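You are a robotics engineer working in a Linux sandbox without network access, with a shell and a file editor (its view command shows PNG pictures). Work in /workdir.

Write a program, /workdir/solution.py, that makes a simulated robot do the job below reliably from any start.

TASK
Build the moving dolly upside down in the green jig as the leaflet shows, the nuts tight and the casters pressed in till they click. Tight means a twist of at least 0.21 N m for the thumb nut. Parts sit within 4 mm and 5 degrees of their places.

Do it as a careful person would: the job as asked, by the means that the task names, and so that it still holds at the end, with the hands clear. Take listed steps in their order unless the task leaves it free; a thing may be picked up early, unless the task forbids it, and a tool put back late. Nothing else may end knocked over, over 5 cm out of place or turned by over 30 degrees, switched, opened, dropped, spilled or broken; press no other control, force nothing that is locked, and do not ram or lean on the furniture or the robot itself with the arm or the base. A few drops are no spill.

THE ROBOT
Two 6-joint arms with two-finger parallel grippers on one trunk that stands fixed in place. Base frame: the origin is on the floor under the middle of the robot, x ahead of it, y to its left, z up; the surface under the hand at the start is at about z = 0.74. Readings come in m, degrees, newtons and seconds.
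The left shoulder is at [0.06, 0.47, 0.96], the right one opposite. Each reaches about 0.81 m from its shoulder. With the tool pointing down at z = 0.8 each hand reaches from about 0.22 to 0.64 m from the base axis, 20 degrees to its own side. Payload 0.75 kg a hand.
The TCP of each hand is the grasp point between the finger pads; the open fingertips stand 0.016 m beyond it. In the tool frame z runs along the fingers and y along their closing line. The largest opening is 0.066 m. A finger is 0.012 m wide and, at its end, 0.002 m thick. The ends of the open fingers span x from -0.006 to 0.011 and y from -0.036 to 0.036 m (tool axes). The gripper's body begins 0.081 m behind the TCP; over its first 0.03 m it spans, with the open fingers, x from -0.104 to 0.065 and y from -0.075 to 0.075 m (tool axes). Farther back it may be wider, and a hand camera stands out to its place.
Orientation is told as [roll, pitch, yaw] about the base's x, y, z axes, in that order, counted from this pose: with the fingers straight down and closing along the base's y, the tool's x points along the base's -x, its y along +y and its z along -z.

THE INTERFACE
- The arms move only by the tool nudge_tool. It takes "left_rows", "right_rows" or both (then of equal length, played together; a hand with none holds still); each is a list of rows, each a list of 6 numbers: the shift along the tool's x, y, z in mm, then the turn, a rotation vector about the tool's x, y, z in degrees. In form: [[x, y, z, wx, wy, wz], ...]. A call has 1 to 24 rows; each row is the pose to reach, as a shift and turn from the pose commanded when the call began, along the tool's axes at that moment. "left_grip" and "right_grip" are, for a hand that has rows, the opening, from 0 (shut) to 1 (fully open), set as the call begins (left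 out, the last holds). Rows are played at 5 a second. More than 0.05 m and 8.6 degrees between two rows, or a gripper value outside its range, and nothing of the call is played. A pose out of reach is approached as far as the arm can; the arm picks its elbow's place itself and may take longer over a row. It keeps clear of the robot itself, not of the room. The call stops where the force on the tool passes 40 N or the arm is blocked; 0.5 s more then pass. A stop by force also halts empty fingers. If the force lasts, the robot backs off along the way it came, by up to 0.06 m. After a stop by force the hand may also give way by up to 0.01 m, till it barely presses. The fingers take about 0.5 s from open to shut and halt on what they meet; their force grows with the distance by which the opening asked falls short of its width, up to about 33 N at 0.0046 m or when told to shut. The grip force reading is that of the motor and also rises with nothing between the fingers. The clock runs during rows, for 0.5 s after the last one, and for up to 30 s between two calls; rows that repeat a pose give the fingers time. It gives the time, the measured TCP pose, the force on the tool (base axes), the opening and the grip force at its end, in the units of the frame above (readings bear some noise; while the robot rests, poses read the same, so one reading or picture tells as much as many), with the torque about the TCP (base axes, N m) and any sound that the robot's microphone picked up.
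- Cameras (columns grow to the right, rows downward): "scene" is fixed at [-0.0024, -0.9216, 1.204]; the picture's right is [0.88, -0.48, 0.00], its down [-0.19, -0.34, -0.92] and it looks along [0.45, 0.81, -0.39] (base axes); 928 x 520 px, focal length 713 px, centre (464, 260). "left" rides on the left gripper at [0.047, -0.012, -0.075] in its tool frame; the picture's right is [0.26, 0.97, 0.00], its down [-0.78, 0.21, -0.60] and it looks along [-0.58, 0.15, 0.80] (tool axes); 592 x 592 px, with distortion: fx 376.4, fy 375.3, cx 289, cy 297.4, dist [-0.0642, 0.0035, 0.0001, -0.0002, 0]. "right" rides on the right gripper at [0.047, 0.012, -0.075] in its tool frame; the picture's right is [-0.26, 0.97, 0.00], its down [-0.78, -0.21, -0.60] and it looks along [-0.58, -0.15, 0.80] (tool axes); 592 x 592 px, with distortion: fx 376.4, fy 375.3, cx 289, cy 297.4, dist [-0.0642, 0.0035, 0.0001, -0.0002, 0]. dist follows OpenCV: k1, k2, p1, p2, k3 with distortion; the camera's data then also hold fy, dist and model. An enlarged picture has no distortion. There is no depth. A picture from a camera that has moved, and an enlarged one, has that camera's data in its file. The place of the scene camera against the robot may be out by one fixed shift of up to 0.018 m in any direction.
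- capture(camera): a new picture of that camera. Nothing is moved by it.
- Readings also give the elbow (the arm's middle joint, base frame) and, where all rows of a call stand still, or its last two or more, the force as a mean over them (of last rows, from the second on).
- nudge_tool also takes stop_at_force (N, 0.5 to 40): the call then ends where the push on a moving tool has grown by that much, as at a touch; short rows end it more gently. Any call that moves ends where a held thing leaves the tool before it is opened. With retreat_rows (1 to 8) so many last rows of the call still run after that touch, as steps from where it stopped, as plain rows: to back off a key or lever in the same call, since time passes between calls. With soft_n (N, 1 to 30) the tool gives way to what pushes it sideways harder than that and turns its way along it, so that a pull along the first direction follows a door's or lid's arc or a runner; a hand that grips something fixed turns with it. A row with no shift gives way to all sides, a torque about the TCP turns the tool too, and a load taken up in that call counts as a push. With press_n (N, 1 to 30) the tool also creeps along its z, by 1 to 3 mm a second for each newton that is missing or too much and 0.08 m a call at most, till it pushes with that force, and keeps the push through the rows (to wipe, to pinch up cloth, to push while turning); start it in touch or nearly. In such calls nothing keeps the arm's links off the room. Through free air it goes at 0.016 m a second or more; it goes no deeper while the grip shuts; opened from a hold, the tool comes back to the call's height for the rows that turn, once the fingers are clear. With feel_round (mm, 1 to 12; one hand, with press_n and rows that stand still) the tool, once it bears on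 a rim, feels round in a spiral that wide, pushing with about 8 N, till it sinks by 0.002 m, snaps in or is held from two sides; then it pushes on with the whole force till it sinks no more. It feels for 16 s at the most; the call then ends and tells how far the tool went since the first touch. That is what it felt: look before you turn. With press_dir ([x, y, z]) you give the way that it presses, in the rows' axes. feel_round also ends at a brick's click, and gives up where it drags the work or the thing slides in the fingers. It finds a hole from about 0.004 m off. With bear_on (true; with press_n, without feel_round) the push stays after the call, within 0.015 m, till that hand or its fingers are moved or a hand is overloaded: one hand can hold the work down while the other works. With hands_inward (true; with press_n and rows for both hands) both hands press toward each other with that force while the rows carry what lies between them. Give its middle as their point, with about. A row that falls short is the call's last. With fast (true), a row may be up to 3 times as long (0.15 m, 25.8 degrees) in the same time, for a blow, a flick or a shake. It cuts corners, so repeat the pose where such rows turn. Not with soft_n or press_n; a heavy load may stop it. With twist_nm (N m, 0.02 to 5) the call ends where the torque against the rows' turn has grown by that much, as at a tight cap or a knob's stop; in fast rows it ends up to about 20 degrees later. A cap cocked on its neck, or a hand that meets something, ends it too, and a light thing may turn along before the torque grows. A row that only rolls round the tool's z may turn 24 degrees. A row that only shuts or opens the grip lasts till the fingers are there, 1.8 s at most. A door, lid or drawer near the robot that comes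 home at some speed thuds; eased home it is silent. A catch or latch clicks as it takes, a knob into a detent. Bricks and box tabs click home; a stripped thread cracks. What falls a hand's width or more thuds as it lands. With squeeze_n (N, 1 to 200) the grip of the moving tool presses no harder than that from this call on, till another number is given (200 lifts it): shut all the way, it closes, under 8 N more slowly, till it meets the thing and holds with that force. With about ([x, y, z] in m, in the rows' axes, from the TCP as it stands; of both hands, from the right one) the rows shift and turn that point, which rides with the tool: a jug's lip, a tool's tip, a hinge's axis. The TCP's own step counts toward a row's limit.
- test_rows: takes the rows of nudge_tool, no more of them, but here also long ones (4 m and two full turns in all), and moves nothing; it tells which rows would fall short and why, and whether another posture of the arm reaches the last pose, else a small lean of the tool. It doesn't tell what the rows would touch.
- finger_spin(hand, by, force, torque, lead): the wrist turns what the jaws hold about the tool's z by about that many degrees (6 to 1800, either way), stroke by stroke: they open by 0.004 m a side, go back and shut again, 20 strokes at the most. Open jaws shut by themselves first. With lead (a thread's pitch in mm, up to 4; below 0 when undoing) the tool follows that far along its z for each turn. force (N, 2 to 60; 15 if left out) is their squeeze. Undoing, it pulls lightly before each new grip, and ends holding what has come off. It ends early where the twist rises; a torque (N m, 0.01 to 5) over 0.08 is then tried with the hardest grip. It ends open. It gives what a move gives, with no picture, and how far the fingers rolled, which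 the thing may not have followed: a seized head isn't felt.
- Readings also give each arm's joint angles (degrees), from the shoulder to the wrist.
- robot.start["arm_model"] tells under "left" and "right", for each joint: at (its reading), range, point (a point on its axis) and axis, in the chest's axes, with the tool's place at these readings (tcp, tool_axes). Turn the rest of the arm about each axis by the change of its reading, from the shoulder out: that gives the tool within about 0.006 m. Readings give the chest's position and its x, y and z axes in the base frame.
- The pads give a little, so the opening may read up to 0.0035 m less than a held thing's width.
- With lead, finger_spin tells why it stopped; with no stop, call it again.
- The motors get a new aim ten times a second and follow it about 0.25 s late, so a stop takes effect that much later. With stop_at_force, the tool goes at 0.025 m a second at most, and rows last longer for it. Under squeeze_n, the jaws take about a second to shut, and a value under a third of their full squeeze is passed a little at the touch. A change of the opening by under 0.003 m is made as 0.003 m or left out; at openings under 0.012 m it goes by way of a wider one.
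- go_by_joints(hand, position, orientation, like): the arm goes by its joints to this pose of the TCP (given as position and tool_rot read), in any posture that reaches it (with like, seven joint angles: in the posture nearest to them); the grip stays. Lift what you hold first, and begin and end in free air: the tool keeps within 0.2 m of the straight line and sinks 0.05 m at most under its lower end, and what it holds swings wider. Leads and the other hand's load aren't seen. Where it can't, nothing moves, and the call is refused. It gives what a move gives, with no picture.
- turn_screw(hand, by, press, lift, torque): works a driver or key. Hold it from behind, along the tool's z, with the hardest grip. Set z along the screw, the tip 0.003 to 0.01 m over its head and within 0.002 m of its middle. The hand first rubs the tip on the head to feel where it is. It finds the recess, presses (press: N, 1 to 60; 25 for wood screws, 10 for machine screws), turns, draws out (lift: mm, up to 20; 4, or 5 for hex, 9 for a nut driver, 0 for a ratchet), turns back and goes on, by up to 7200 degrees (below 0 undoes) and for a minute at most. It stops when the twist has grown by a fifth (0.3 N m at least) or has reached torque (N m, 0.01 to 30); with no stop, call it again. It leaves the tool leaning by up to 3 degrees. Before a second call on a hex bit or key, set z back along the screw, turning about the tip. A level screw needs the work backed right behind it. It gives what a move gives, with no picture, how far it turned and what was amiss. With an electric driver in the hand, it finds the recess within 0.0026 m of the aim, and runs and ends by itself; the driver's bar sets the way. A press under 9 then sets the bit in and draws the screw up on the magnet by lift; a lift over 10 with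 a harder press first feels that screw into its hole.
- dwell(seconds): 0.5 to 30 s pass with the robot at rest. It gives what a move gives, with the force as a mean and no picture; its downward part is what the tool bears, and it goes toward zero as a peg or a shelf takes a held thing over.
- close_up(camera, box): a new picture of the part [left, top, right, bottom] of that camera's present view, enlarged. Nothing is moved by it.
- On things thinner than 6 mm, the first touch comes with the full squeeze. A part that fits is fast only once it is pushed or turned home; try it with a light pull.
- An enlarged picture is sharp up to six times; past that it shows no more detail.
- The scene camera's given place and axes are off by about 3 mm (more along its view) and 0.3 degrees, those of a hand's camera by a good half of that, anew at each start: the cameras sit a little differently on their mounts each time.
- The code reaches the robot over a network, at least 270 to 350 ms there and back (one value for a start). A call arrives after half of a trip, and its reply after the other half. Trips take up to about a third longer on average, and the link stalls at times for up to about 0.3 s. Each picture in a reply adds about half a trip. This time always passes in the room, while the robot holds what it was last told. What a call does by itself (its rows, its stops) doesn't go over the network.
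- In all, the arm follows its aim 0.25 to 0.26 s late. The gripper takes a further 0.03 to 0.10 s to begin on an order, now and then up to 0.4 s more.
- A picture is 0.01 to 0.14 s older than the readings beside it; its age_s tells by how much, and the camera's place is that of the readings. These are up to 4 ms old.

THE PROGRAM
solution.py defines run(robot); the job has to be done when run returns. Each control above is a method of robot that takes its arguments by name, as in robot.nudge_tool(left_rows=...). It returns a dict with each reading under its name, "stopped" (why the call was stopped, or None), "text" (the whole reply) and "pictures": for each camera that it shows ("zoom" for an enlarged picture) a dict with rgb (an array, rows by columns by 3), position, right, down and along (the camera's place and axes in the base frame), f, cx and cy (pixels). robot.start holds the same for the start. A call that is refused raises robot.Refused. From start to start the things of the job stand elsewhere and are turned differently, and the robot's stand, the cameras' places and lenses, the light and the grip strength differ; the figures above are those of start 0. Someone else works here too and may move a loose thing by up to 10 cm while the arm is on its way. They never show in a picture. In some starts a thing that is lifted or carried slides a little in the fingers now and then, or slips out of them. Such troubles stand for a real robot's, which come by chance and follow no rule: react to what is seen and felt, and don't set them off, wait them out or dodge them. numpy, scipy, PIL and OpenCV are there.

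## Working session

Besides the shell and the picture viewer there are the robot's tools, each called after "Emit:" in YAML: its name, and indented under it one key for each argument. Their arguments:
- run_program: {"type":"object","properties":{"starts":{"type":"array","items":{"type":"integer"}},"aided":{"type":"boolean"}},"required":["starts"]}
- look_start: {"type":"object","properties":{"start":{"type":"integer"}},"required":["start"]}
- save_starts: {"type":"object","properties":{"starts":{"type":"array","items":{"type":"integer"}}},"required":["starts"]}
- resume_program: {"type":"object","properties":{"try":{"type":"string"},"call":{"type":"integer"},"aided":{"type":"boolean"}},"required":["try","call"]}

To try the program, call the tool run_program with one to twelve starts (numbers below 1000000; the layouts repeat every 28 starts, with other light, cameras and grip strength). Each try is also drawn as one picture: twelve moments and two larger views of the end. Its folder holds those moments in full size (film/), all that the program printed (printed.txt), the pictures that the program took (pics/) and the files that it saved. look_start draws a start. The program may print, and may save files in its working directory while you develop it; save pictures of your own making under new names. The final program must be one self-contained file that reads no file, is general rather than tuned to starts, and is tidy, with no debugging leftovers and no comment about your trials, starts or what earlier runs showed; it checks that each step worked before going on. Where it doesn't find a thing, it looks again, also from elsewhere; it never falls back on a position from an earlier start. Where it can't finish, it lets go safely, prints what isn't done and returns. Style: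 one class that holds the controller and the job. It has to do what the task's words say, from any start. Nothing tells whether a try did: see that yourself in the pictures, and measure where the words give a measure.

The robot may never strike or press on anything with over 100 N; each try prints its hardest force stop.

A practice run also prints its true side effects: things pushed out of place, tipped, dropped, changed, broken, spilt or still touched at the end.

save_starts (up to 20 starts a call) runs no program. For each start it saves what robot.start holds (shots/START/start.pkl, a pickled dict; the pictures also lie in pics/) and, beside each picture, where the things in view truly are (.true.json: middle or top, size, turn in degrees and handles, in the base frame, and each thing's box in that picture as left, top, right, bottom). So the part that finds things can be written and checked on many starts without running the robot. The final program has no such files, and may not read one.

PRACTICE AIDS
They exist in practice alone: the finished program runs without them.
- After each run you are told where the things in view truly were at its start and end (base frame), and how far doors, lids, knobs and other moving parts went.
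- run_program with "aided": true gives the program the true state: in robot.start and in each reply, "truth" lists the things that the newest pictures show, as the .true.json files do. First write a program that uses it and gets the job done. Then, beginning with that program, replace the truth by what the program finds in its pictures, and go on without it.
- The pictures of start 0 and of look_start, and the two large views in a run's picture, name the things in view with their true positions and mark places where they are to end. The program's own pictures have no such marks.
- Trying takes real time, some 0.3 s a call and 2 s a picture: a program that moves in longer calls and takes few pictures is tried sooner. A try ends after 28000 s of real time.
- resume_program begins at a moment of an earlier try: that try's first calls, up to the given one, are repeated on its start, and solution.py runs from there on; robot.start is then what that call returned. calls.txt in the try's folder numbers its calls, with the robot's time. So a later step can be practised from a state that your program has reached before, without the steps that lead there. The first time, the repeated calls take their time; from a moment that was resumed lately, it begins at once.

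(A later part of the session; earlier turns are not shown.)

```bash
cd /workdir; cat dev/src/a_geometry.py dev/src/b_parts.py
```

```text
"""Builds the moving dolly upside down in its jig, with two arms and their hand cameras.

Lengths are millimetres and angles radians. The work frame has its origin on the table under
the middle of the jig, x along the rails, y along the long boards and z up.
"""
from contextlib import suppress
from types import SimpleNamespace

import cv2
import numpy as np
from scipy.spatial import ConvexHull
from scipy.spatial.transform import Rotation

cv2.setNumThreads(1)
inverse = np.linalg.inv
norm = np.linalg.norm
rad = np.radians
X, Y, Z = np.eye(3)


# ---------------------------------------------------------------- poses

def turn(vector):
    """Rotation matrices from rotation vectors."""
    vector = np.array(vector, float)
    return Rotation.from_rotvec(vector.reshape(-1, 3)).as_matrix().reshape(vector.shape + (3,))


def about(axis, angle):
    return turn(np.asarray(angle, float)[..., None] * axis)


def turn_vector(matrix):
    matrix = np.array(matrix)
    return Rotation.from_matrix(matrix.reshape(-1, 3, 3)).as_rotvec().reshape(matrix.shape[:-1])


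def swing(a, b):
    """The shortest rotation that takes the unit vector a to b."""
    axis = np.cross(a, b)
    sine = norm(axis, axis=-1, keepdims=True)
    return turn(axis / np.maximum(sine, 1e-9) * np.arctan2(sine, (a * b).sum(-1, keepdims=True)))


def unit(vector):
    return vector / np.maximum(norm(vector, axis=-1, keepdims=True), 1e-9)


def pose(place=(0, 0, 0), axes=np.eye(3)):
    place = np.asarray(place, float)
    result = np.zeros(np.broadcast_shapes(place.shape[:-1], axes.shape[:-2]) + (4, 4))
    result[..., :3, :3], result[..., :3, 3], result[..., 3, 3] = axes, place, 1
    return result


def carry(frame, points):
    """Points (n by 3) of one or many frames, in the frames' parent."""
    return points @ np.swapaxes(frame[..., :3, :3], -1, -2) + frame[..., None, :3, 3]


def spot(frame, point):
    return frame[..., :3, :3] @ np.asarray(point, float) + frame[..., :3, 3]


def shifted(frame, shift):
    return pose(frame[..., :3, 3] + shift, frame[..., :3, :3])


def moved(frame, step):
    """The frame shifted by step[:3] and turned by step[3:] about its own origin."""
    return pose(frame[..., :3, 3] + step[..., :3], turn(step[..., 3:]) @ frame[..., :3, :3])


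def step_to(goal, frame):
    """The step that moves the frame onto the goal."""
    turned = turn_vector(goal[..., :3, :3] @ np.swapaxes(frame[..., :3, :3], -1, -2))
    return np.concatenate([goal[..., :3, 3] - frame[..., :3, 3], turned], -1)


def slopes(function, at, steps):
    """Numerical derivative of a vector function."""
    value = function(at)
    return np.stack([(function(at + d) - value) / d.sum() for d in np.diag(steps)], -1)


# ---------------------------------------------------------------- shapes

def solid(corners, colour=None):
    """A convex body: its planes, its triangles and its edges with the normals on both sides."""
    corners = np.asarray(corners, float)
    hull = ConvexHull(corners)
    normals, edges = hull.equations[:, :3], []
    for face, (triangle, neighbours) in enumerate(zip(hull.simplices, hull.neighbors)):
        for opposite, other in enumerate(neighbours):
            bend = normals[face] @ normals[other]
            if other > face and bend < 0.9995:
                ends = corners[np.delete(triangle, opposite)].ravel()
                edges.append(np.r_[ends, normals[face], normals[other], bend < 0.75])
    return SimpleNamespace(corners=corners, planes=np.unique(hull.equations.round(5), axis=0),
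                           triangles=corners[hull.simplices], normals=normals,
                           edges=np.array(edges), colour=colour)


def rectangle(length, width, z, at=(0, 0)):
    return np.array([[at[0] + a * length / 2, at[1] + b * width / 2, z]
                     for a in (-1, 1) for b in (-1, 1)])


def circle(radius, z, at=(0, 0), sides=20):
    angle = np.arange(sides) * 2 * np.pi / sides
    return np.c_[at[0] + radius * np.cos(angle), at[1] + radius * np.sin(angle), np.full(sides, z)]


def block(length, width, low, high, at=(0, 0), colour=None):
    return solid(np.r_[rectangle(length, width, low, at), rectangle(length, width, high, at)], colour)


def lathe(profile, at=(0, 0), colour=None, sides=20, frame=np.eye(4)):
    """A body of revolution from (radius, height) pairs."""
    return solid(carry(frame, np.vstack([circle(r, z, at, sides) for r, z in profile])), colour)


def rim(radius, z, at=(0, 0), facing=1, frame=np.eye(4)):
    """A circle drawn on a face, such as the mouth of a hole."""
    points = carry(frame, circle(radius, z, at))
    normal = np.tile(facing * frame[:3, 2], (len(points), 1))
    edges = np.c_[points, np.roll(points, 1, 0), normal, normal, np.ones(len(points))]
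    return SimpleNamespace(planes=None, edges=edges, colour=None)


def skin(body, spacing):
    """Evenly spread points on a body, with their normals."""
    a, b, c = body.triangles.swapaxes(0, 1)
    reach = np.cumsum(norm(np.cross(b - a, c - a), axis=1)) / 2
    count = np.arange(max(1, round(reach[-1] / spacing ** 2)))
    face = np.searchsorted(reach, (count + 0.5) / len(count) * reach[-1])
    u, v = np.sqrt((count * 0.7549 + 0.3) % 1)[:, None], ((count * 0.5698 + 0.6) % 1)[:, None]
    return (1 - u) * a[face] + u * (1 - v) * b[face] + u * v * c[face], body.normals[face]


def wire(edges, spacing):
    """Points along edges."""
    points = [np.linspace(e[:3], e[3:6], int(norm(e[3:6] - e[:3]) / spacing) + 2) for e in edges]
    points = np.vstack(points)
    return points[np.unique(np.round(points / (0.6 * spacing)), axis=0, return_index=True)[1]]


def shape(parts, spacing):
    """Bodies and rims as one rigid shape, with a coloured skin."""
    bodies = [part for part in parts if part.planes is not None]
    points, normals, colours = [], [], []
    for body in bodies:
        place, normal = skin(body, spacing)
        bare = np.ones(len(place), bool)
        for other in bodies:
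            if other is not body:
                outside = (place + spacing / 2 * normal) @ other.planes[:, :3].T + other.planes[:, 3]
                bare &= outside.max(1) > 0
        points.append(place[bare])
        normals.append(normal[bare])
        colours += [str(body.colour)] * bare.sum()
    corners = np.vstack([body.corners for body in bodies])
    edges = np.vstack([part.edges for part in parts])
    return SimpleNamespace(
        bodies=bodies, edges=edges, points=np.vstack(points), normals=np.vstack(normals),
        colours=np.array(colours), spacing=spacing, corners=corners, size=norm(corners, axis=1).max(),
        edge_colours=np.concatenate([[str(part.colour)] * len(part.edges) for part in parts]),
        hull=wire(edges[edges[:, 12] > 0], spacing))


# ---------------------------------------------------------------- parts

JIG_TOP, BAR, BOARD, STUD, DOWEL = 12.0, 21.0, 18.0, 54.5, 38.0
PITCH_X, RAIL_Y, SOCKET_Y = 78.0, 100.0, 142.0
RACK_HOLES, RACK_TOP, PEGS = (-112.5, -37.5, 37.5, 112.5), 19.0, (-90, -30, 30, 90)
NUT, STEM, AXLE = 7.3, 16.0, np.array([15.8, 0, 40.5])


def jig_shape():
    parts = [block(248.2, 318.1, 0, JIG_TOP, colour="green")]
    for end in (-1, 1):
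        for y in (-133, -67, -25, 25, 67, 133):
            parts.append(block(23.8, 7, JIG_TOP, JIG_TOP + 7, (end * 72.5, y)))
        for y in (-RAIL_Y, 0, RAIL_Y):
            parts.append(block(10.6, 29, JIG_TOP, JIG_TOP + 7, (end * 112, y)))
        parts += [rim(3.5, JIG_TOP, (end * 113, y)) for y in (-149.1, 149.1)]
    return shape(parts, 14)


def pins(top, tip):
    return [lathe([(3.75, BAR), (3.75, top - 1.5), (tip, top)], (x, 0), sides=12) for x in (-PITCH_X, PITCH_X)]


def rail_shape():
    carpet = solid(np.r_[rectangle(206, 52, 0), rectangle(210, 56, 2), rectangle(210, 56, 10), rectangle(207, 53, 13)])
    return shape([block(206, 52, 13, BAR, colour="wood"), carpet] + pins(STUD, 3), 9)


def board_shape():
    holes = [rim(4.5, BOARD, (x, 0)) for x in (-RAIL_Y, 0, RAIL_Y)]
    sockets = [rim(radius, BOARD, (x, 0)) for x in (-SOCKET_Y, SOCKET_Y) for radius in (5.1, 12)]
    return shape([block(320, 50, 0, BOARD, colour="wood")] + holes + sockets, 10)


def holder_shape():
    pegs = [lathe([(radius, low), (radius, high)], (x, 0), sides=12)
            for x in PEGS for radius, low, high in ((7, 6, 16), (3.7, 16, 24))]
    return shape([block(250, 36, 0, 6, colour="tan")] + pegs, 8)


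def caster_shape():
    axle = pose(AXLE, about(X, -np.pi / 2))
    plate = ((-13.4, 8.1), (-13.8, 9.8), (19.6, 8.1), (23.3, 43.7), (20.3, 47.4), (9.4, 47.4), (6.9, 45.8))
    parts = [lathe([(3.5, -STEM), (4.9, 2.3 - STEM), (4.9, 0)], colour="steel", sides=12),
             lathe([(15.8, 0), (15.8, 7.3)], colour="steel"),
             block(33.3, 22.9, 8.4, 10.6, (2.95, 0)),
             lathe([(24.5, -7.1), (25, -5.6), (25, 5.6), (24.5, 7.1)], colour="red", sides=24, frame=axle)]
    for side in (-1, 1):
        parts += [solid([[x, side * y, z] for y in (11.55, 13.35) for x, z in plate], "steel"),
                  rim(14.6, side * 9, facing=side, frame=axle), rim(4.4, side * 14.8, facing=side, frame=axle)]
    form = shape(parts, 5)
    form.colours[(form.colours == "red") & (norm((form.points - AXLE)[:, [0, 2]], axis=1) < 14.6)] = "steel"
    return form


def finger_blade(side, opening):
    """The wedge of one finger in the tool frame."""
    corners = [[x, side * (opening / 2 + y), z]
               for xs, ys, z in (((-1.8, 7.8), (0.2, 3.4), 16), ((-23.7, 20.4), (6.3, 28.8), -45))
               for x in xs for y in ys]
    return solid(corners)


def finger_root(side, opening):
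    return block(60, 29, -85, -45, (3, side * (opening / 2 + 20.5)))


FORMS = {
    "jig": jig_shape(),
    "leaflet": shape([solid([[x, y, z] for y in (-208, 208) for x, z in ((0, 0), (142, 268), (215, 0))], "paper")], 24),
    "rack": shape([block(285, 40, 0, RACK_TOP, colour="oak")] + [rim(5.5, RACK_TOP, (x, 0)) for x in RACK_HOLES], 9),
    "holder": holder_shape(),
    "slat": shape([block(210, 40, 0, BAR, colour="wood")] + pins(DOWEL, 2.8), 9),
    "rail": rail_shape(),
    "board": board_shape(),
    "washer": shape([lathe([(13, -1), (13, 1)], colour="grey", sides=24), rim(4.4, 1), rim(4.4, -1, facing=-1)], 3),
    "nut": shape([lathe([(14.56, -3.6), (14.56, NUT)], colour="dark", sides=10), lathe([(9, -NUT), (9, -3.6)]),
                  rim(4.1, NUT), rim(4.1, -NUT, facing=-1)], 4),
    "caster": caster_shape(),
}
JIG = FORMS["jig"]
```

```bash
cd /workdir; cat dev/src/c_vision.py
```

```text
# ---------------------------------------------------------------- pictures

SIDE = 640
SURE = 0.42


def develop(picture):
    """A hand camera's picture without its distortion."""
    focal = picture["f"]
    lens = np.array([[focal, 0, picture["cx"]], [0, picture["fy"], picture["cy"]], [0, 0, 1]])
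    ideal = np.array([[focal, 0, SIDE / 2], [0, focal, SIDE / 2], [0, 0, 1]])
    columns, rows = cv2.initUndistortRectifyMap(lens, np.array(picture["dist"], float), None, ideal,
                                                (SIDE, SIDE), cv2.CV_32FC1)
    rgb = np.ascontiguousarray(picture["rgb"])
    outside = (np.minimum(columns, rows) < 3) | (columns > rgb.shape[1] - 4) | (rows > rgb.shape[0] - 4)
    rgb = cv2.remap(rgb, columns, rows, cv2.INTER_CUBIC, borderMode=cv2.BORDER_REPLICATE)
    tone = np.uint8(cv2.GaussianBlur(15.7 * np.sqrt(rgb.astype(np.float32) + 8), (0, 0), 0.6))
    return SimpleNamespace(rgb=rgb, tone=tone, focal=focal, outside=outside, blind=outside, backdrop=False, odds={})


def camera_reading(picture):
    axes = np.array([picture["right"], picture["down"], picture["along"]]).T
    return pose(1000 * np.array(picture["position"]), Rotation.from_matrix(axes).as_matrix())


def seen_from(view, frame):
    """The same picture with its camera somewhere else."""
    return SimpleNamespace(**{**vars(view), "frame": frame})


def project(view, points):
    local = (points - view.frame[:3, 3]) @ view.frame[:3, :3]
    return local[..., :2] / np.maximum(local[..., 2:], 4) * view.focal + SIDE / 2


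def lookup(image, pixels):
    index = np.clip(np.rint(pixels), 0, SIDE - 1).astype(int)
    return image[index[..., 1], index[..., 0]]


def silhouette(view, corner_sets, margin):
    """The pixels covered by convex bodies."""
    mask = np.zeros((SIDE, SIDE), np.uint8)
    for corners in corner_sets:
        depth = (corners - view.frame[:3, 3]) @ view.frame[:3, 2] - 5
        near, far = depth < 0, depth >= 0
        share = depth[far][:, None] / (depth[far][:, None] - depth[near])
        cuts = corners[far][:, None] + share[..., None] * (corners[near] - corners[far][:, None])
        if far.any():
            pixels = project(view, np.r_[corners[far], cuts.reshape(-1, 3)])
            cv2.fillConvexPoly(mask, cv2.convexHull(np.rint(pixels).astype(np.int32)), 1)
    return cv2.dilate(mask, np.ones((2 * margin + 1,) * 2, np.uint8)) > 0


def hidden(bodies, points, eye):
    """Which points the bodies hide from the eye."""
    hit = np.zeros(len(points), bool)
    for body in bodies:
        height = points @ body.planes[:, :3].T + body.planes[:, 3] + 0.2
        rate = (eye - points) @ body.planes[:, :3].T
        share = -height / np.where(np.abs(rate) < 1e-9, 1e-9, rate)
        hit |= np.where(rate < 0, share, 0).max(1) < np.where(rate >= 0, share, 1).min(1)
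    return hit


def outline(view, form, frame, others=(), step=5):
    """Points along the edges of a shape that the view should show."""
    eye, edges = spot(inverse(frame), view.frame[:3, 3]), form.edges
    first, second = (((eye - edges[:, :3]) * edges[:, k:k + 3]).sum(1) > 0 for k in (6, 9))
    edges = edges[(first != second) | (first & (edges[:, 12] > 0))]
    run = edges[:, 3:6] - edges[:, :3]
    nearest = np.clip(((eye - edges[:, :3]) * run).sum(1) / (run * run).sum(1), 0, 1)[:, None]
    sight = edges[:, :3] + (nearest + 0.5) / 2 * run - eye
    length = norm(np.cross(run, unit(sight)), axis=1) * view.focal / norm(sight, axis=1) + 1e-6
    marks = np.arange(step / 2, length.sum(), step)
    index = np.searchsorted(np.cumsum(length), marks)
    share = ((np.cumsum(length)[index] - marks) / length[index])[:, None]
    points = edges[index, :3] + share * run[index]
    world = carry(frame, points)
    pixels = project(view, world)
    along = unit(project(view, carry(frame, points + 0.1 * unit(run[index]))) - pixels)
    keep = ((world - view.frame[:3, 3]) @ view.frame[:3, 2] > 15) & ~lookup(view.blind, pixels)
    keep &= (np.abs(pixels - SIDE / 2) < SIDE / 2 - 2).all(1)
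    keep[keep] = ~hidden(form.bodies, points[keep], eye)
    for other in others:
        back = inverse(other.frame)
        keep[keep] = ~hidden(other.form.bodies, carry(back, world[keep]), spot(back, view.frame[:3, 3]))
    return SimpleNamespace(points=points[keep], pixels=pixels[keep], across=along[keep][:, ::-1] * [1, -1])


def nearby_edges(view, line, reach):
    """For each outline point, offsets and weights of the three strongest edges across it."""
    if not len(line.points):
        return np.zeros((0, 3)), np.zeros((0, 3))
    track = line.pixels[:, None] + line.across[:, None] * np.arange(-reach - 1, reach + 2)[:, None]
    along = (line.across[:, ::-1] * [1, -1])[:, None]
    tones = sum(cv2.remap(view.tone, (track + side * along).astype(np.float32), None, cv2.INTER_LINEAR,
                          borderMode=cv2.BORDER_REPLICATE) / 3 for side in (-1.2, 0, 1.2))
    slope = norm(tones[:, 2:] - tones[:, :-2], axis=2) / 2
    before, middle, after = slope[:, :-2], slope[:, 1:-1], slope[:, 2:]
    peak = (middle >= before) & (middle > after) & (middle > 2.5) & ~lookup(view.blind, track[:, 2:-2])
    offset = np.arange(1 - reach, reach) + (before - after) / 2 / np.minimum(before - 2 * middle + after, -1e-3)
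    weight = np.where(peak, middle / (middle + 10), 0)
    best = np.argsort(-weight, 1)[:, :3]
    return np.take_along_axis(offset * peak, best, 1), np.take_along_axis(weight, best, 1)


def fit(form, frame, views, spread, others=(), prior=None, reaches=(9, 5, 3), slack=0.7):
    """Moves a shape until its edges lie on those of the pictures.

    spread is the covariance of its pose about the prior; slack is how far, in mm, each camera
    may be off. Returns the pose, the share of edges that agree, their number and the information.
    """
    prior = frame if prior is None else prior
    count = len(views)
    stiffness = np.zeros((6 + 2 * count,) * 2)
    stiffness[:6, :6] = 4 * inverse(spread)
    focus = [view.focal / norm(view.frame[:3, 3] - frame[:3, 3]) for view in views]
    stiffness[6:, 6:] = np.diag(4 / (slack * np.repeat(focus, 2) + 1e-3) ** 2)
    drift = np.zeros((count, 2))
    for reach in reaches:
        lines = [outline(view, form, frame, others, max(2.0, min(5.0, form.size * scale / 25)))
                 for view, scale in zip(views, focus)]
        for line, shift in zip(lines, drift):
            line.pixels = line.pixels + shift
        found = [nearby_edges(view, line, reach) for view, line in zip(views, lines)]
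        for blur in np.geomspace(reach / 2, max(reach / 5, 0.6), 5):
            matrix = stiffness.copy()
            pull = stiffness @ np.r_[step_to(prior, frame), -drift.ravel()]
            agree = []
            for k, (view, line, (offset, weight)) in enumerate(zip(views, lines, found)):
                world = carry(frame, line.points)
                pixels = project(view, world)
                miss = offset - ((pixels + drift[k] - line.pixels) * line.across).sum(1)[:, None]
                weight = weight * np.exp(-0.5 * (miss / blur) ** 2)
                total = weight.sum(1)
                miss, total = (weight * miss).sum(1) / (total + 1e-9), total / (total + 0.15)
                rate = ((project(view, world + 0.01 * np.eye(3)[:, None]) - pixels) * line.across).sum(2).T * 100
                rows = np.zeros((len(world), len(pull)))
                rows[:, :6] = np.c_[rate, np.cross(world - frame[:3, 3], rate)]
                rows[:, 6 + 2 * k:8 + 2 * k] = line.across
                matrix += rows.T @ (rows * total[:, None])
                pull += rows.T @ (total * miss)
                agree.append(total)
            step = np.linalg.solve(matrix, pull)
            frame, drift = moved(frame, step[:6]), drift + step[6:].reshape(-1, 2)
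    agree = np.concatenate(agree)
    return SimpleNamespace(frame=frame, quality=agree.sum() / (len(agree) + 5), count=len(agree),
                           information=(matrix - stiffness)[:6, :6])


def refine(form, frame, views, spread, others=(), reaches=(9, 5, 3), slack=0):
    """Fits a shape near a pose, reaching farther if it fits badly; a nut's corners may be turned any way."""
    starts, best = frame @ TWISTS if form is FORMS["nut"] else [frame], SimpleNamespace(quality=-1.0)
    for wider, farther in ((1, ()), (4, (2 * reaches[0],))):
        if best.quality < 0.55:
            fits = [fit(form, start, views, wider * spread, others, None, farther + reaches, slack) for start in starts]
            found = max(fits, key=lambda found: found.quality)
            best = found if found.quality > best.quality + 0.04 else best
    return best


def table_colour(view):
    """The usual colour of the bare table in a view, or None if it shows too little of it."""
    ground = np.array([[x, y, 0.0] for x in range(-190, 220, 6) for y in range(-470, 480, 6)])
    pixels = project(view, ground)
    pixels = pixels[(np.abs(pixels - SIDE / 2) < SIDE / 2).all(1) & ~lookup(view.blind, pixels)]
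    colours = np.log(lookup(view.rgb, pixels) + 6.0)
    red, green, blue = colours.T
    colours = colours[(np.abs(red - green - 0.2) < 0.15) & (np.abs(red - blue - 0.3) < 0.25) & (green < 5.25)]
    if len(colours) < 200:
        return None
    alike = (np.abs(colours[:, 1] - np.arange(4, 5.25, 0.03)[:, None]) < 0.09)
    return np.median(colours[alike[alike.sum(1).argmax()]], 0)


def odds(view, colour):
    """For each pixel, from -1 to 1, whether it has this colour."""
    if not view.odds:
        small = cv2.resize(np.float32(view.rgb), None, fx=0.5, fy=0.5, interpolation=cv2.INTER_AREA)
        red, green, blue = (np.log(cv2.GaussianBlur(channel, (0, 0), 0.4) + 6) - float(level)
                            for channel, level in zip(cv2.split(small), view.table))
        plain = np.minimum((0.27 - green + red) / 0.04, (0.3 - red + green) / 0.1)
        grey = np.minimum((blue - red - 0.11) / 0.06, plain)
        bright = (green - 0.27) / 0.1
        table = np.minimum(np.minimum(-grey, plain), -bright)
        values = {"green": np.minimum(green - red + float(view.table[1] - view.table[0]) - 0.06, green - blue + 0.15) / 0.06,
                  "red": (red - green - 0.3) / 0.12,
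                  "wood": np.minimum(bright, plain),
                  "oak": np.minimum(np.minimum(green - 0.12, 0.64 - green) / 0.1, plain),
                  "tan": np.maximum(np.minimum((red - blue - 0.08) / 0.05, (green - 0.03) / 0.08), np.minimum(grey, 0)),
                  "grey": grey,
                  "steel": np.minimum(np.maximum(grey, np.minimum(-0.1, -0.6 * table)), (0.4 - red + green) / 0.1),
                  "dark": np.minimum(grey, (0.1 - green) / 0.1),
                  "paper": np.clip(np.minimum(grey, bright), 0, 1) - np.clip(table, 0, 1),
                  "table": table}
        view.odds.update({name: np.int8(100 * np.clip(value, -1, 1)) for name, value in values.items()})
    return cv2.resize(view.odds[colour] * np.float32(0.01), (SIDE, SIDE)) * ~(view.blind | view.backdrop)


def covered(view, things, above):
    """The pixels taken up by the parts of things that are higher than some level."""
    corner_sets = [carry(thing.frame, body.corners) for thing in things for body in thing.form.bodies]
    return silhouette(view, [np.maximum(c, [-np.inf, -np.inf, above]) for c in corner_sets if c[:, 2].max() > above], 1)


def cover(form, frames, views, maps):
    """How much of each pose's skin falls on pixels of the right colour, as an area in mm^2."""
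    total = np.zeros(len(frames))
    for colour, images in maps.items():
        mine = form.colours == colour
        points = carry(frames, form.points[mine])
        normals = form.normals[mine] @ np.swapaxes(frames[:, :3, :3], 1, 2)
        for view, image in zip(views, images):
            sight = view.frame[:3, 3] - points
            distance = norm(sight, axis=2)
            facing = np.maximum((sight * normals).sum(2), 0) * distance.mean() ** 2 / distance ** 3
            total += (facing * lookup(image, project(view, points))).sum(1)
    return total * form.spacing ** 2 / len(views)


def colour_maps(form, views, others=(), above=0):
    """For each colour of a shape and each view, the odds where no other thing is in the way."""
    twins = [other for other in others if other.form is form and form.size < 100]
    free = [~covered(view, others, above) & ~covered(view, twins, 0) for view in views]
    return {colour: [cv2.GaussianBlur(odds(view, colour) * mask, (0, 0), 2) for view, mask in zip(views, free)]
            for colour in set(form.colours) - {"None"}}


def search(form, frame, views, spread, maps, rounds=8, count=160):
    """Finds the pose near the given one whose skin best covers its colours in the pictures."""
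    dice = np.random.default_rng(0)
    mean, cloud, stiffness = np.zeros(6), spread, inverse(spread)
    for _ in range(rounds):
        steps = mean + dice.standard_normal((count, 6)) @ np.linalg.cholesky(cloud).T
        steps[0] = mean
        score = cover(form, moved(frame, steps), views, maps)
        score -= 0.003 * abs(score.max()) * ((steps @ stiffness) * steps).sum(1)
        best = steps[np.argsort(-score)[:count // 8]]
        cloud = 0.7 * (best - mean).T @ (best - mean) / len(best) + 0.15 * cloud
        mean = best.mean(0)
    return moved(frame, mean)


def loose(shift, lift, tilt, yaw):
    """A pose covariance from its spreads in mm and degrees."""
    return np.diag(np.r_[shift, shift, lift, rad([tilt, tilt, yaw])] ** 2)


def shown(view, form, frame):
    """The area, in pixels, that a shape takes up in the clear part of a view."""
    points = carry(frame, form.points)
    sight, pixels = view.frame[:3, 3] - points, project(view, points)
    facing = np.maximum((sight * (form.normals @ frame[:3, :3].T)).sum(1), 0) / norm(sight, axis=1) ** 3
    clear = (np.abs(pixels - SIDE / 2) < SIDE / 2).all(1) & ~lookup(view.blind, pixels) & (sight @ view.frame[:3, 2] < 0)
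    return (facing * clear).sum() * (form.spacing * view.focal) ** 2


def best_views(views, form, frame, count):
    areas = np.array([shown(view, form, frame) for view in views])
    return [views[k] for k in np.argsort(-areas)[:count] if areas[k] > max(0.12 * areas.max(), 100)]


def likeness(form, frame, views, maps):
    """From -1 to 1, how well the colours at a pose agree with the shape."""
    full = {colour: [np.abs(image) for image in images] for colour, images in maps.items()}
    return cover(form, frame[None], views, maps)[0] / (cover(form, frame[None], views, full)[0] + 10)


def likeliest(*matches):
    return max(matches, key=lambda found: found.score, default=SimpleNamespace(score=0.0))


def match(form, guesses, views, spread, others, pivot=(0, 0, 0)):
    """The best fit of a shape from groups of guessed poses; its score joins edges and colours."""
    first = guesses[0][0]
    views = best_views(views, form, first, 4)
    if not views:
        return likeliest()
    near = neighbours(form, first, others)
    maps = colour_maps(form, views, near, max(carry(first, form.corners)[:, 2].max() - 3, 0))
    groups, fits = [(group, cover(form, group, views, maps)) for group in guesses], []
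    for attempt in range(3):
        for group, rank in groups:
            if np.isfinite(rank.max()):
                guess = group[rank.argmax()].copy()
                rank[norm(step_to(group, guess)[:, 3:], axis=1) < 0.5] = -np.inf
                doubt = pivoted(spread, guess[:3, :3] @ pivot)
                frame = search(form, guess, views, doubt, maps, rounds=6, count=64)
                found = fit(form, frame, views, doubt, near, prior=guess, reaches=(14,) * int(form.size > 100) + (7, 5, 3, 3))
                found.score = found.quality * np.clip(likeness(form, found.frame, views, maps) + 0.6, 0, 1)
                found.score *= plausible(form, found.frame, others)
                fits.append(found)
        best = likeliest(*fits)
        if best.score > 0.56 or best.score < 0.2:
            break
        if form is FORMS["caster"]:
            groups += [(group, cover(form, group, views, maps)) for group in best.frame @ FORKS[attempt::2]]
    return best


def match_edges(form, guesses, views, spread, others):
    """The best fit by edges alone, for bare metal that mirrors the colours around it."""
    views, near = best_views(views, form, guesses[0], 4), neighbours(form, guesses[0], others)
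    fits = [fit(form, guess, views, spread, near) for guess in guesses if views]
    for found in fits:
        found.score = 0.9 * found.quality * plausible(form, found.frame, others)
    return likeliest(*fits)


def neighbours(form, frame, others):
    return [other for other in others if other.kind != "leaflet" and touching(other, frame[:3, 3], form.size + 70)]


def pivoted(spread, lever):
    """A pose covariance whose turns are about a point this far from the origin."""
    change = np.eye(6)
    change[:3, 3:] = np.cross(np.eye(3), lever)
    return change @ spread @ change.T


def touching(thing, point, gap):
    """Whether a point is within some gap of a thing's bounding box."""
    local = spot(inverse(thing.frame), point)
    return norm(local - np.clip(local, thing.form.corners.min(0), thing.form.corners.max(0))) < gap


def depth_in(thing, points):
    """How deep each point lies in a thing; below zero outside it."""
    local = carry(inverse(thing.frame), points)
    return np.max([-(local @ body.planes[:, :3].T + body.planes[:, 3]).max(1) for body in thing.form.bodies], 0)


# Where other parts have rings that could pass for a washer.
RINGS = {"washer": [(0, 0, 0)], "nut": [(0, 0, 0)], "board": [(-SOCKET_Y, 0, BOARD), (SOCKET_Y, 0, BOARD)],
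         "caster": [(0, 0, 4), AXLE - 3 * Y, AXLE + 3 * Y]}


def plausible(form, frame, others):
    """From 0 to 1, whether a shape can be at a pose: steadily borne, inside nothing, and not already known."""
    middle, points = form.points.mean(0), carry(frame, np.r_[form.points, form.hull])
    place, borne, share = spot(frame, middle), points[:, 2] < 4, 1.0
    core = carry(frame, form.points - min(5, form.size / 13) * form.normals)
    for other in others:
        if touching(other, place, form.size + 20):
            twin = other.form is form and norm(spot(other.frame, middle) - place) < 15
            if twin or other.score > SURE and (depth_in(other, core) > 1.5).mean() > 0.25:
                return 0.0
            for at in RINGS.get(other.kind, ()) if form is FORMS["washer"] else ():
                share *= np.interp(norm(spot(other.frame, at) - place), [4, 8, 20, 22], [0, 0.7, 0.7, 1])
            borne |= depth_in(other, points) > -4
    footing = ((points[borne] - place) @ circle(1, 0).T).max(0, initial=-np.inf).min()
    return (points[:, 2].min() > -6) * share * (1.0 if footing > (-3 if form.size > 100 else -form.size) else 0.6)


CORNER = np.array([-330.0, -620.0])
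CELLS = (800, 1260)
PLAN_STEP = 3
PLAN = np.stack(np.meshgrid(*(np.arange(0, n, PLAN_STEP) + c for n, c in zip(CELLS, CORNER)), indexing="ij"), -1)


def cell_of(points):
    """The index into the plan under some points."""
    return tuple(np.clip((points[..., :2] - CORNER) / PLAN_STEP, 0, np.array(PLAN.shape[:2]) - 1).astype(int).T)


def plan(views, colour, height):
    """A colour's odds laid onto a level plane and averaged, steep near views counting most."""
    total, weights = -0.005, 0.005
    for view in views:
        lens = np.array([[view.focal, 0, SIDE / 2], [0, view.focal, SIDE / 2], [0, 0, 1]]) @ view.frame[:3, :3].T
        mapping = lens @ np.c_[PLAN_STEP * Y, PLAN_STEP * X, np.r_[CORNER, height] - view.frame[:3, 3]]
        value, seen = (cv2.warpPerspective(np.float32(image), mapping, PLAN.shape[1::-1], flags=cv2.INTER_LINEAR | cv2.WARP_INVERSE_MAP)
                       for image in (odds(view, colour), ~view.blind))
        x, y, z = np.float32(PLAN[:, :1, 0] - view.frame[0, 3]), np.float32(PLAN[:1, :, 1] - view.frame[1, 3]), float(height - view.frame[2, 3])
        squared, ahead = x * x + y * y + z * z, x * view.frame[0, 2] + y * view.frame[1, 2] + z * view.frame[2, 2] > 0
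        weight = ahead * (z * z / squared) ** 2 * 300 ** 2 / np.maximum(squared, 200 ** 2)
        total, weights = total + weight * value, weights + weight * seen
    return total / weights


def footprints(image, length, width, area):
    """The places (score, x, y, yaw) where a bar, or a disc if there is no length, best stands out in a plan."""
    reach = int((length or width) / 2 / PLAN_STEP) + 6
    x, y = PLAN_STEP * np.mgrid[-reach:reach + 1, -reach:reach + 1]
    best, heading = np.zeros(image.shape, np.float32), np.zeros(image.shape)
    for yaw in rad(np.arange(0, 180, 5)) if length else [0]:
        u, v = x * np.cos(yaw) + y * np.sin(yaw), y * np.cos(yaw) - x * np.sin(yaw)
        out = np.maximum(np.abs(u) - length / 2, np.abs(v) - width / 2) if length else np.hypot(u, v) - width / 2
        inside, around = out < 0, (out > 2) & (out < 11)
        kernel = np.float32(inside / inside.sum() - 0.5 * around / around.sum())
        score = cv2.filter2D((image + 1) / 2, -1, kernel, borderType=cv2.BORDER_CONSTANT) * area
        best, heading = np.maximum(best, score), np.where(score > best, yaw, heading)
    places = []
    while len(places) < 30 and best.max() > 0.15:
        cell = np.unravel_index(best.argmax(), best.shape)
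        places.append((best[cell], *PLAN[cell], heading[cell]))
        along = (PLAN - PLAN[cell]) @ about(Z, heading[cell])[:2, :2]
        best[np.hypot(np.maximum(np.abs(along[..., 0]) - length / 2, 0), along[..., 1]) < 0.75 * width] = 0
    return places


# For each kind: its colour, the length and width of its footprint, and that footprint's heights.
LOOKS = {"board": ("wood", 320, 50, (BOARD,)), "rail": ("wood", 206, 52, (BAR,)), "slat": ("wood", 210, 40, (BAR,)),
         "rack": ("oak", 285, 40, (RACK_TOP,)), "holder": ("tan", 250, 36, (6,)),
         "caster": ("red", 0, 46, (20, 36)), "nut": ("dark", 0, 29, (12,)), "washer": ("grey", 0, 26, (2, 15))}
CASTER_RESTS = ((about(X, rad(93.5)), 14), (about(X, rad(-93.5)), 14), (about(Y, rad(52)), 25))
# The poses of a caster that leave its wheel where it is.
FORKS = np.array([pose(AXLE, about(Y, rad(np.arange(0, 360, 15) + 7.5 * k)) @ about(Z, np.pi * side)) @ pose(-AXLE)
                  for side in (0, 1) for k in (0, 1)])
TWISTS = pose(np.zeros(3), about(Z, rad([0, -12, 12])))


def slants(angles):
    """The level orientation, and those tilted by some angles all round."""
    return turn(np.vstack([np.zeros(3)] + [circle(rad(angle), 0, sides=8) for angle in angles]))


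def rolled(kind, angles):
    """The poses of a bar that lies over the table's origin, rolled about its length by some angles."""
    form, axes = FORMS[kind], about(X, rad(angles))
    return pose(-np.c_[(axes @ form.points.mean(0))[:, :2], (axes[:, 2] @ form.corners.T).min(1)], axes)


def guesses_for(kind, x, y, yaw, level, height, askew):
    """Groups of poses in which a kind may rest at a place, and their spread."""
    yaws = about(Z, rad(np.arange(0, 360, 12)))
    if kind == "caster":
        return [pose([x, y, level + lift] - yaws @ rest @ AXLE, yaws @ rest) for rest, lift in CASTER_RESTS], loose(3, 4, 12 + 8 * askew, 8)
    if kind == "nut":
        rests = [pose([[x, y, level + NUT]]), pose([[x, y, level + NUT]], about(X, np.pi)), pose([x, y, level + 14], yaws @ about(X, np.pi / 2))]
        return [rest @ twist for rest in rests for twist in TWISTS], loose(3, 1 + 3 * askew, 2 + 15 * askew, 6)
    if kind == "washer":
        return [pose([x, y, level + height], slants((25, 55) if askew else (25,)))], loose(3, 4, 12, 1)
    if askew:
        tilts = np.array([about(Y, rad(pitch)) @ about(X, rad(roll)) for pitch in (-12, -6, 0, 6, 12) for roll in (-30, -15, 0, 15, 30)])
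        beds = pose([x, y, 0], about(Z, yaw)) @ pose([[0, aside, lift] for aside in (-12, 0, 12) for lift in (0, JIG_TOP)])
        toppled = beds @ rolled(kind, [90, -90, 130, -130])[:, None]
        return [pose([x, y, level + height], about(Z, yaw) @ tilts) @ pose(-height * Z), *toppled], loose(6, 6, 6, 3)
    return [pose([[x, y, level]], about(Z, yaw))], loose(4, 0.7, 0.5, 2)


def sightings(kind, views, area, levels, others, count, askew=False):
    """The best matches of a kind within an area of the plan, resting on one of the levels."""
    colour, length, width, heights = LOOKS[kind]
    places = [(*place, level, height) for level in levels for height in heights
              for place in footprints(plan(views, colour, level + height), length, width, area)]
    rivals = [other for other in others if (kind, other.kind) != ("washer", "holder")]
    found, tried, pivot = [], [], AXLE * (kind == "caster")
    for score, x, y, yaw, level, height in sorted(places, reverse=True):
        taken = any(touching(other, [x, y, level + height + 3 * (height < 8)], 1 + 6 * (other.form.size < 20)) for other in rivals
                    if other.kind != "jig" and (kind != "caster" or other.kind == "caster"))
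        if taken or any(np.hypot(x - a, y - b) < 0.6 * width for a, b in tried):
            continue
        tried.append((x, y))
        guesses, spread = guesses_for(kind, x, y, yaw, level, height, askew)
        found.append(match(FORMS[kind], guesses, views, spread, others, pivot))
        if sum(match.score > (0.6 if length else 0.5) for match in found) == count or len(found) == count + 6:
            break
    return sorted(found, key=lambda match: -match.score)


def joined(things):
    """Several things as one shape, as far as fitting needs it."""
    edges, bodies = [], []
    for thing in things:
        old, axes = thing.form.edges, thing.frame[:3, :3].T
        edges.append(np.c_[carry(thing.frame, old[:, :3]), carry(thing.frame, old[:, 3:6]),
                           old[:, 6:9] @ axes, old[:, 9:12] @ axes, old[:, 12]])
        bodies += [SimpleNamespace(planes=body.planes @ inverse(thing.frame)) for body in thing.form.bodies]
    return SimpleNamespace(edges=np.vstack(edges), bodies=bodies, size=JIG.size)


def top_of(thing):
    return carry(thing.frame, thing.form.corners)[:, 2].max()


def middle_of(thing):
    return spot(thing.frame, thing.form.points.mean(0))


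def table_top(views):
    """The cells of the plan that lie between the table's near, right and left edges."""
    bare, x, y = plan(views, "table", 0), PLAN[:, 0, 0], PLAN[0, :, 1]

    def rise(profile, places, allowed):
        return places[np.argmax(np.convolve(profile, np.repeat([1, -1], 6), "same") - 99 * ~allowed)]

    lengthwise, across = bare[:, np.abs(y) < 400].mean(1), bare[np.abs(x) < 170].mean(0)
    near = rise(lengthwise, x, (x < -160) & (x > -300))
    right, left = rise(across, y, (y < -450) & (y > -600)), rise(-across, y, (y > 500) & (y < 620))
    return (PLAN[..., 0] > near) & (PLAN[..., 1] > right) & (PLAN[..., 1] < left)


def find_leaflet(views):
    form = FORMS["leaflet"]
    guesses = pose([[x, y, 0] for x in range(180, 320, 15) for y in range(-160, 161, 20)])
    views = sorted(views, key=lambda view: -shown(view, form, pose([240, 0, 0])))[:8]
    maps = colour_maps(form, views)
    frame = search(form, guesses[cover(form, guesses, views, maps).argmax()], views, loose(15, 0.1, 0.1, 4), maps)
    return fit(form, frame, views, loose(8, 0.3, 0.3, 2), reaches=(20, 12, 7, 4), slack=1.5)
```

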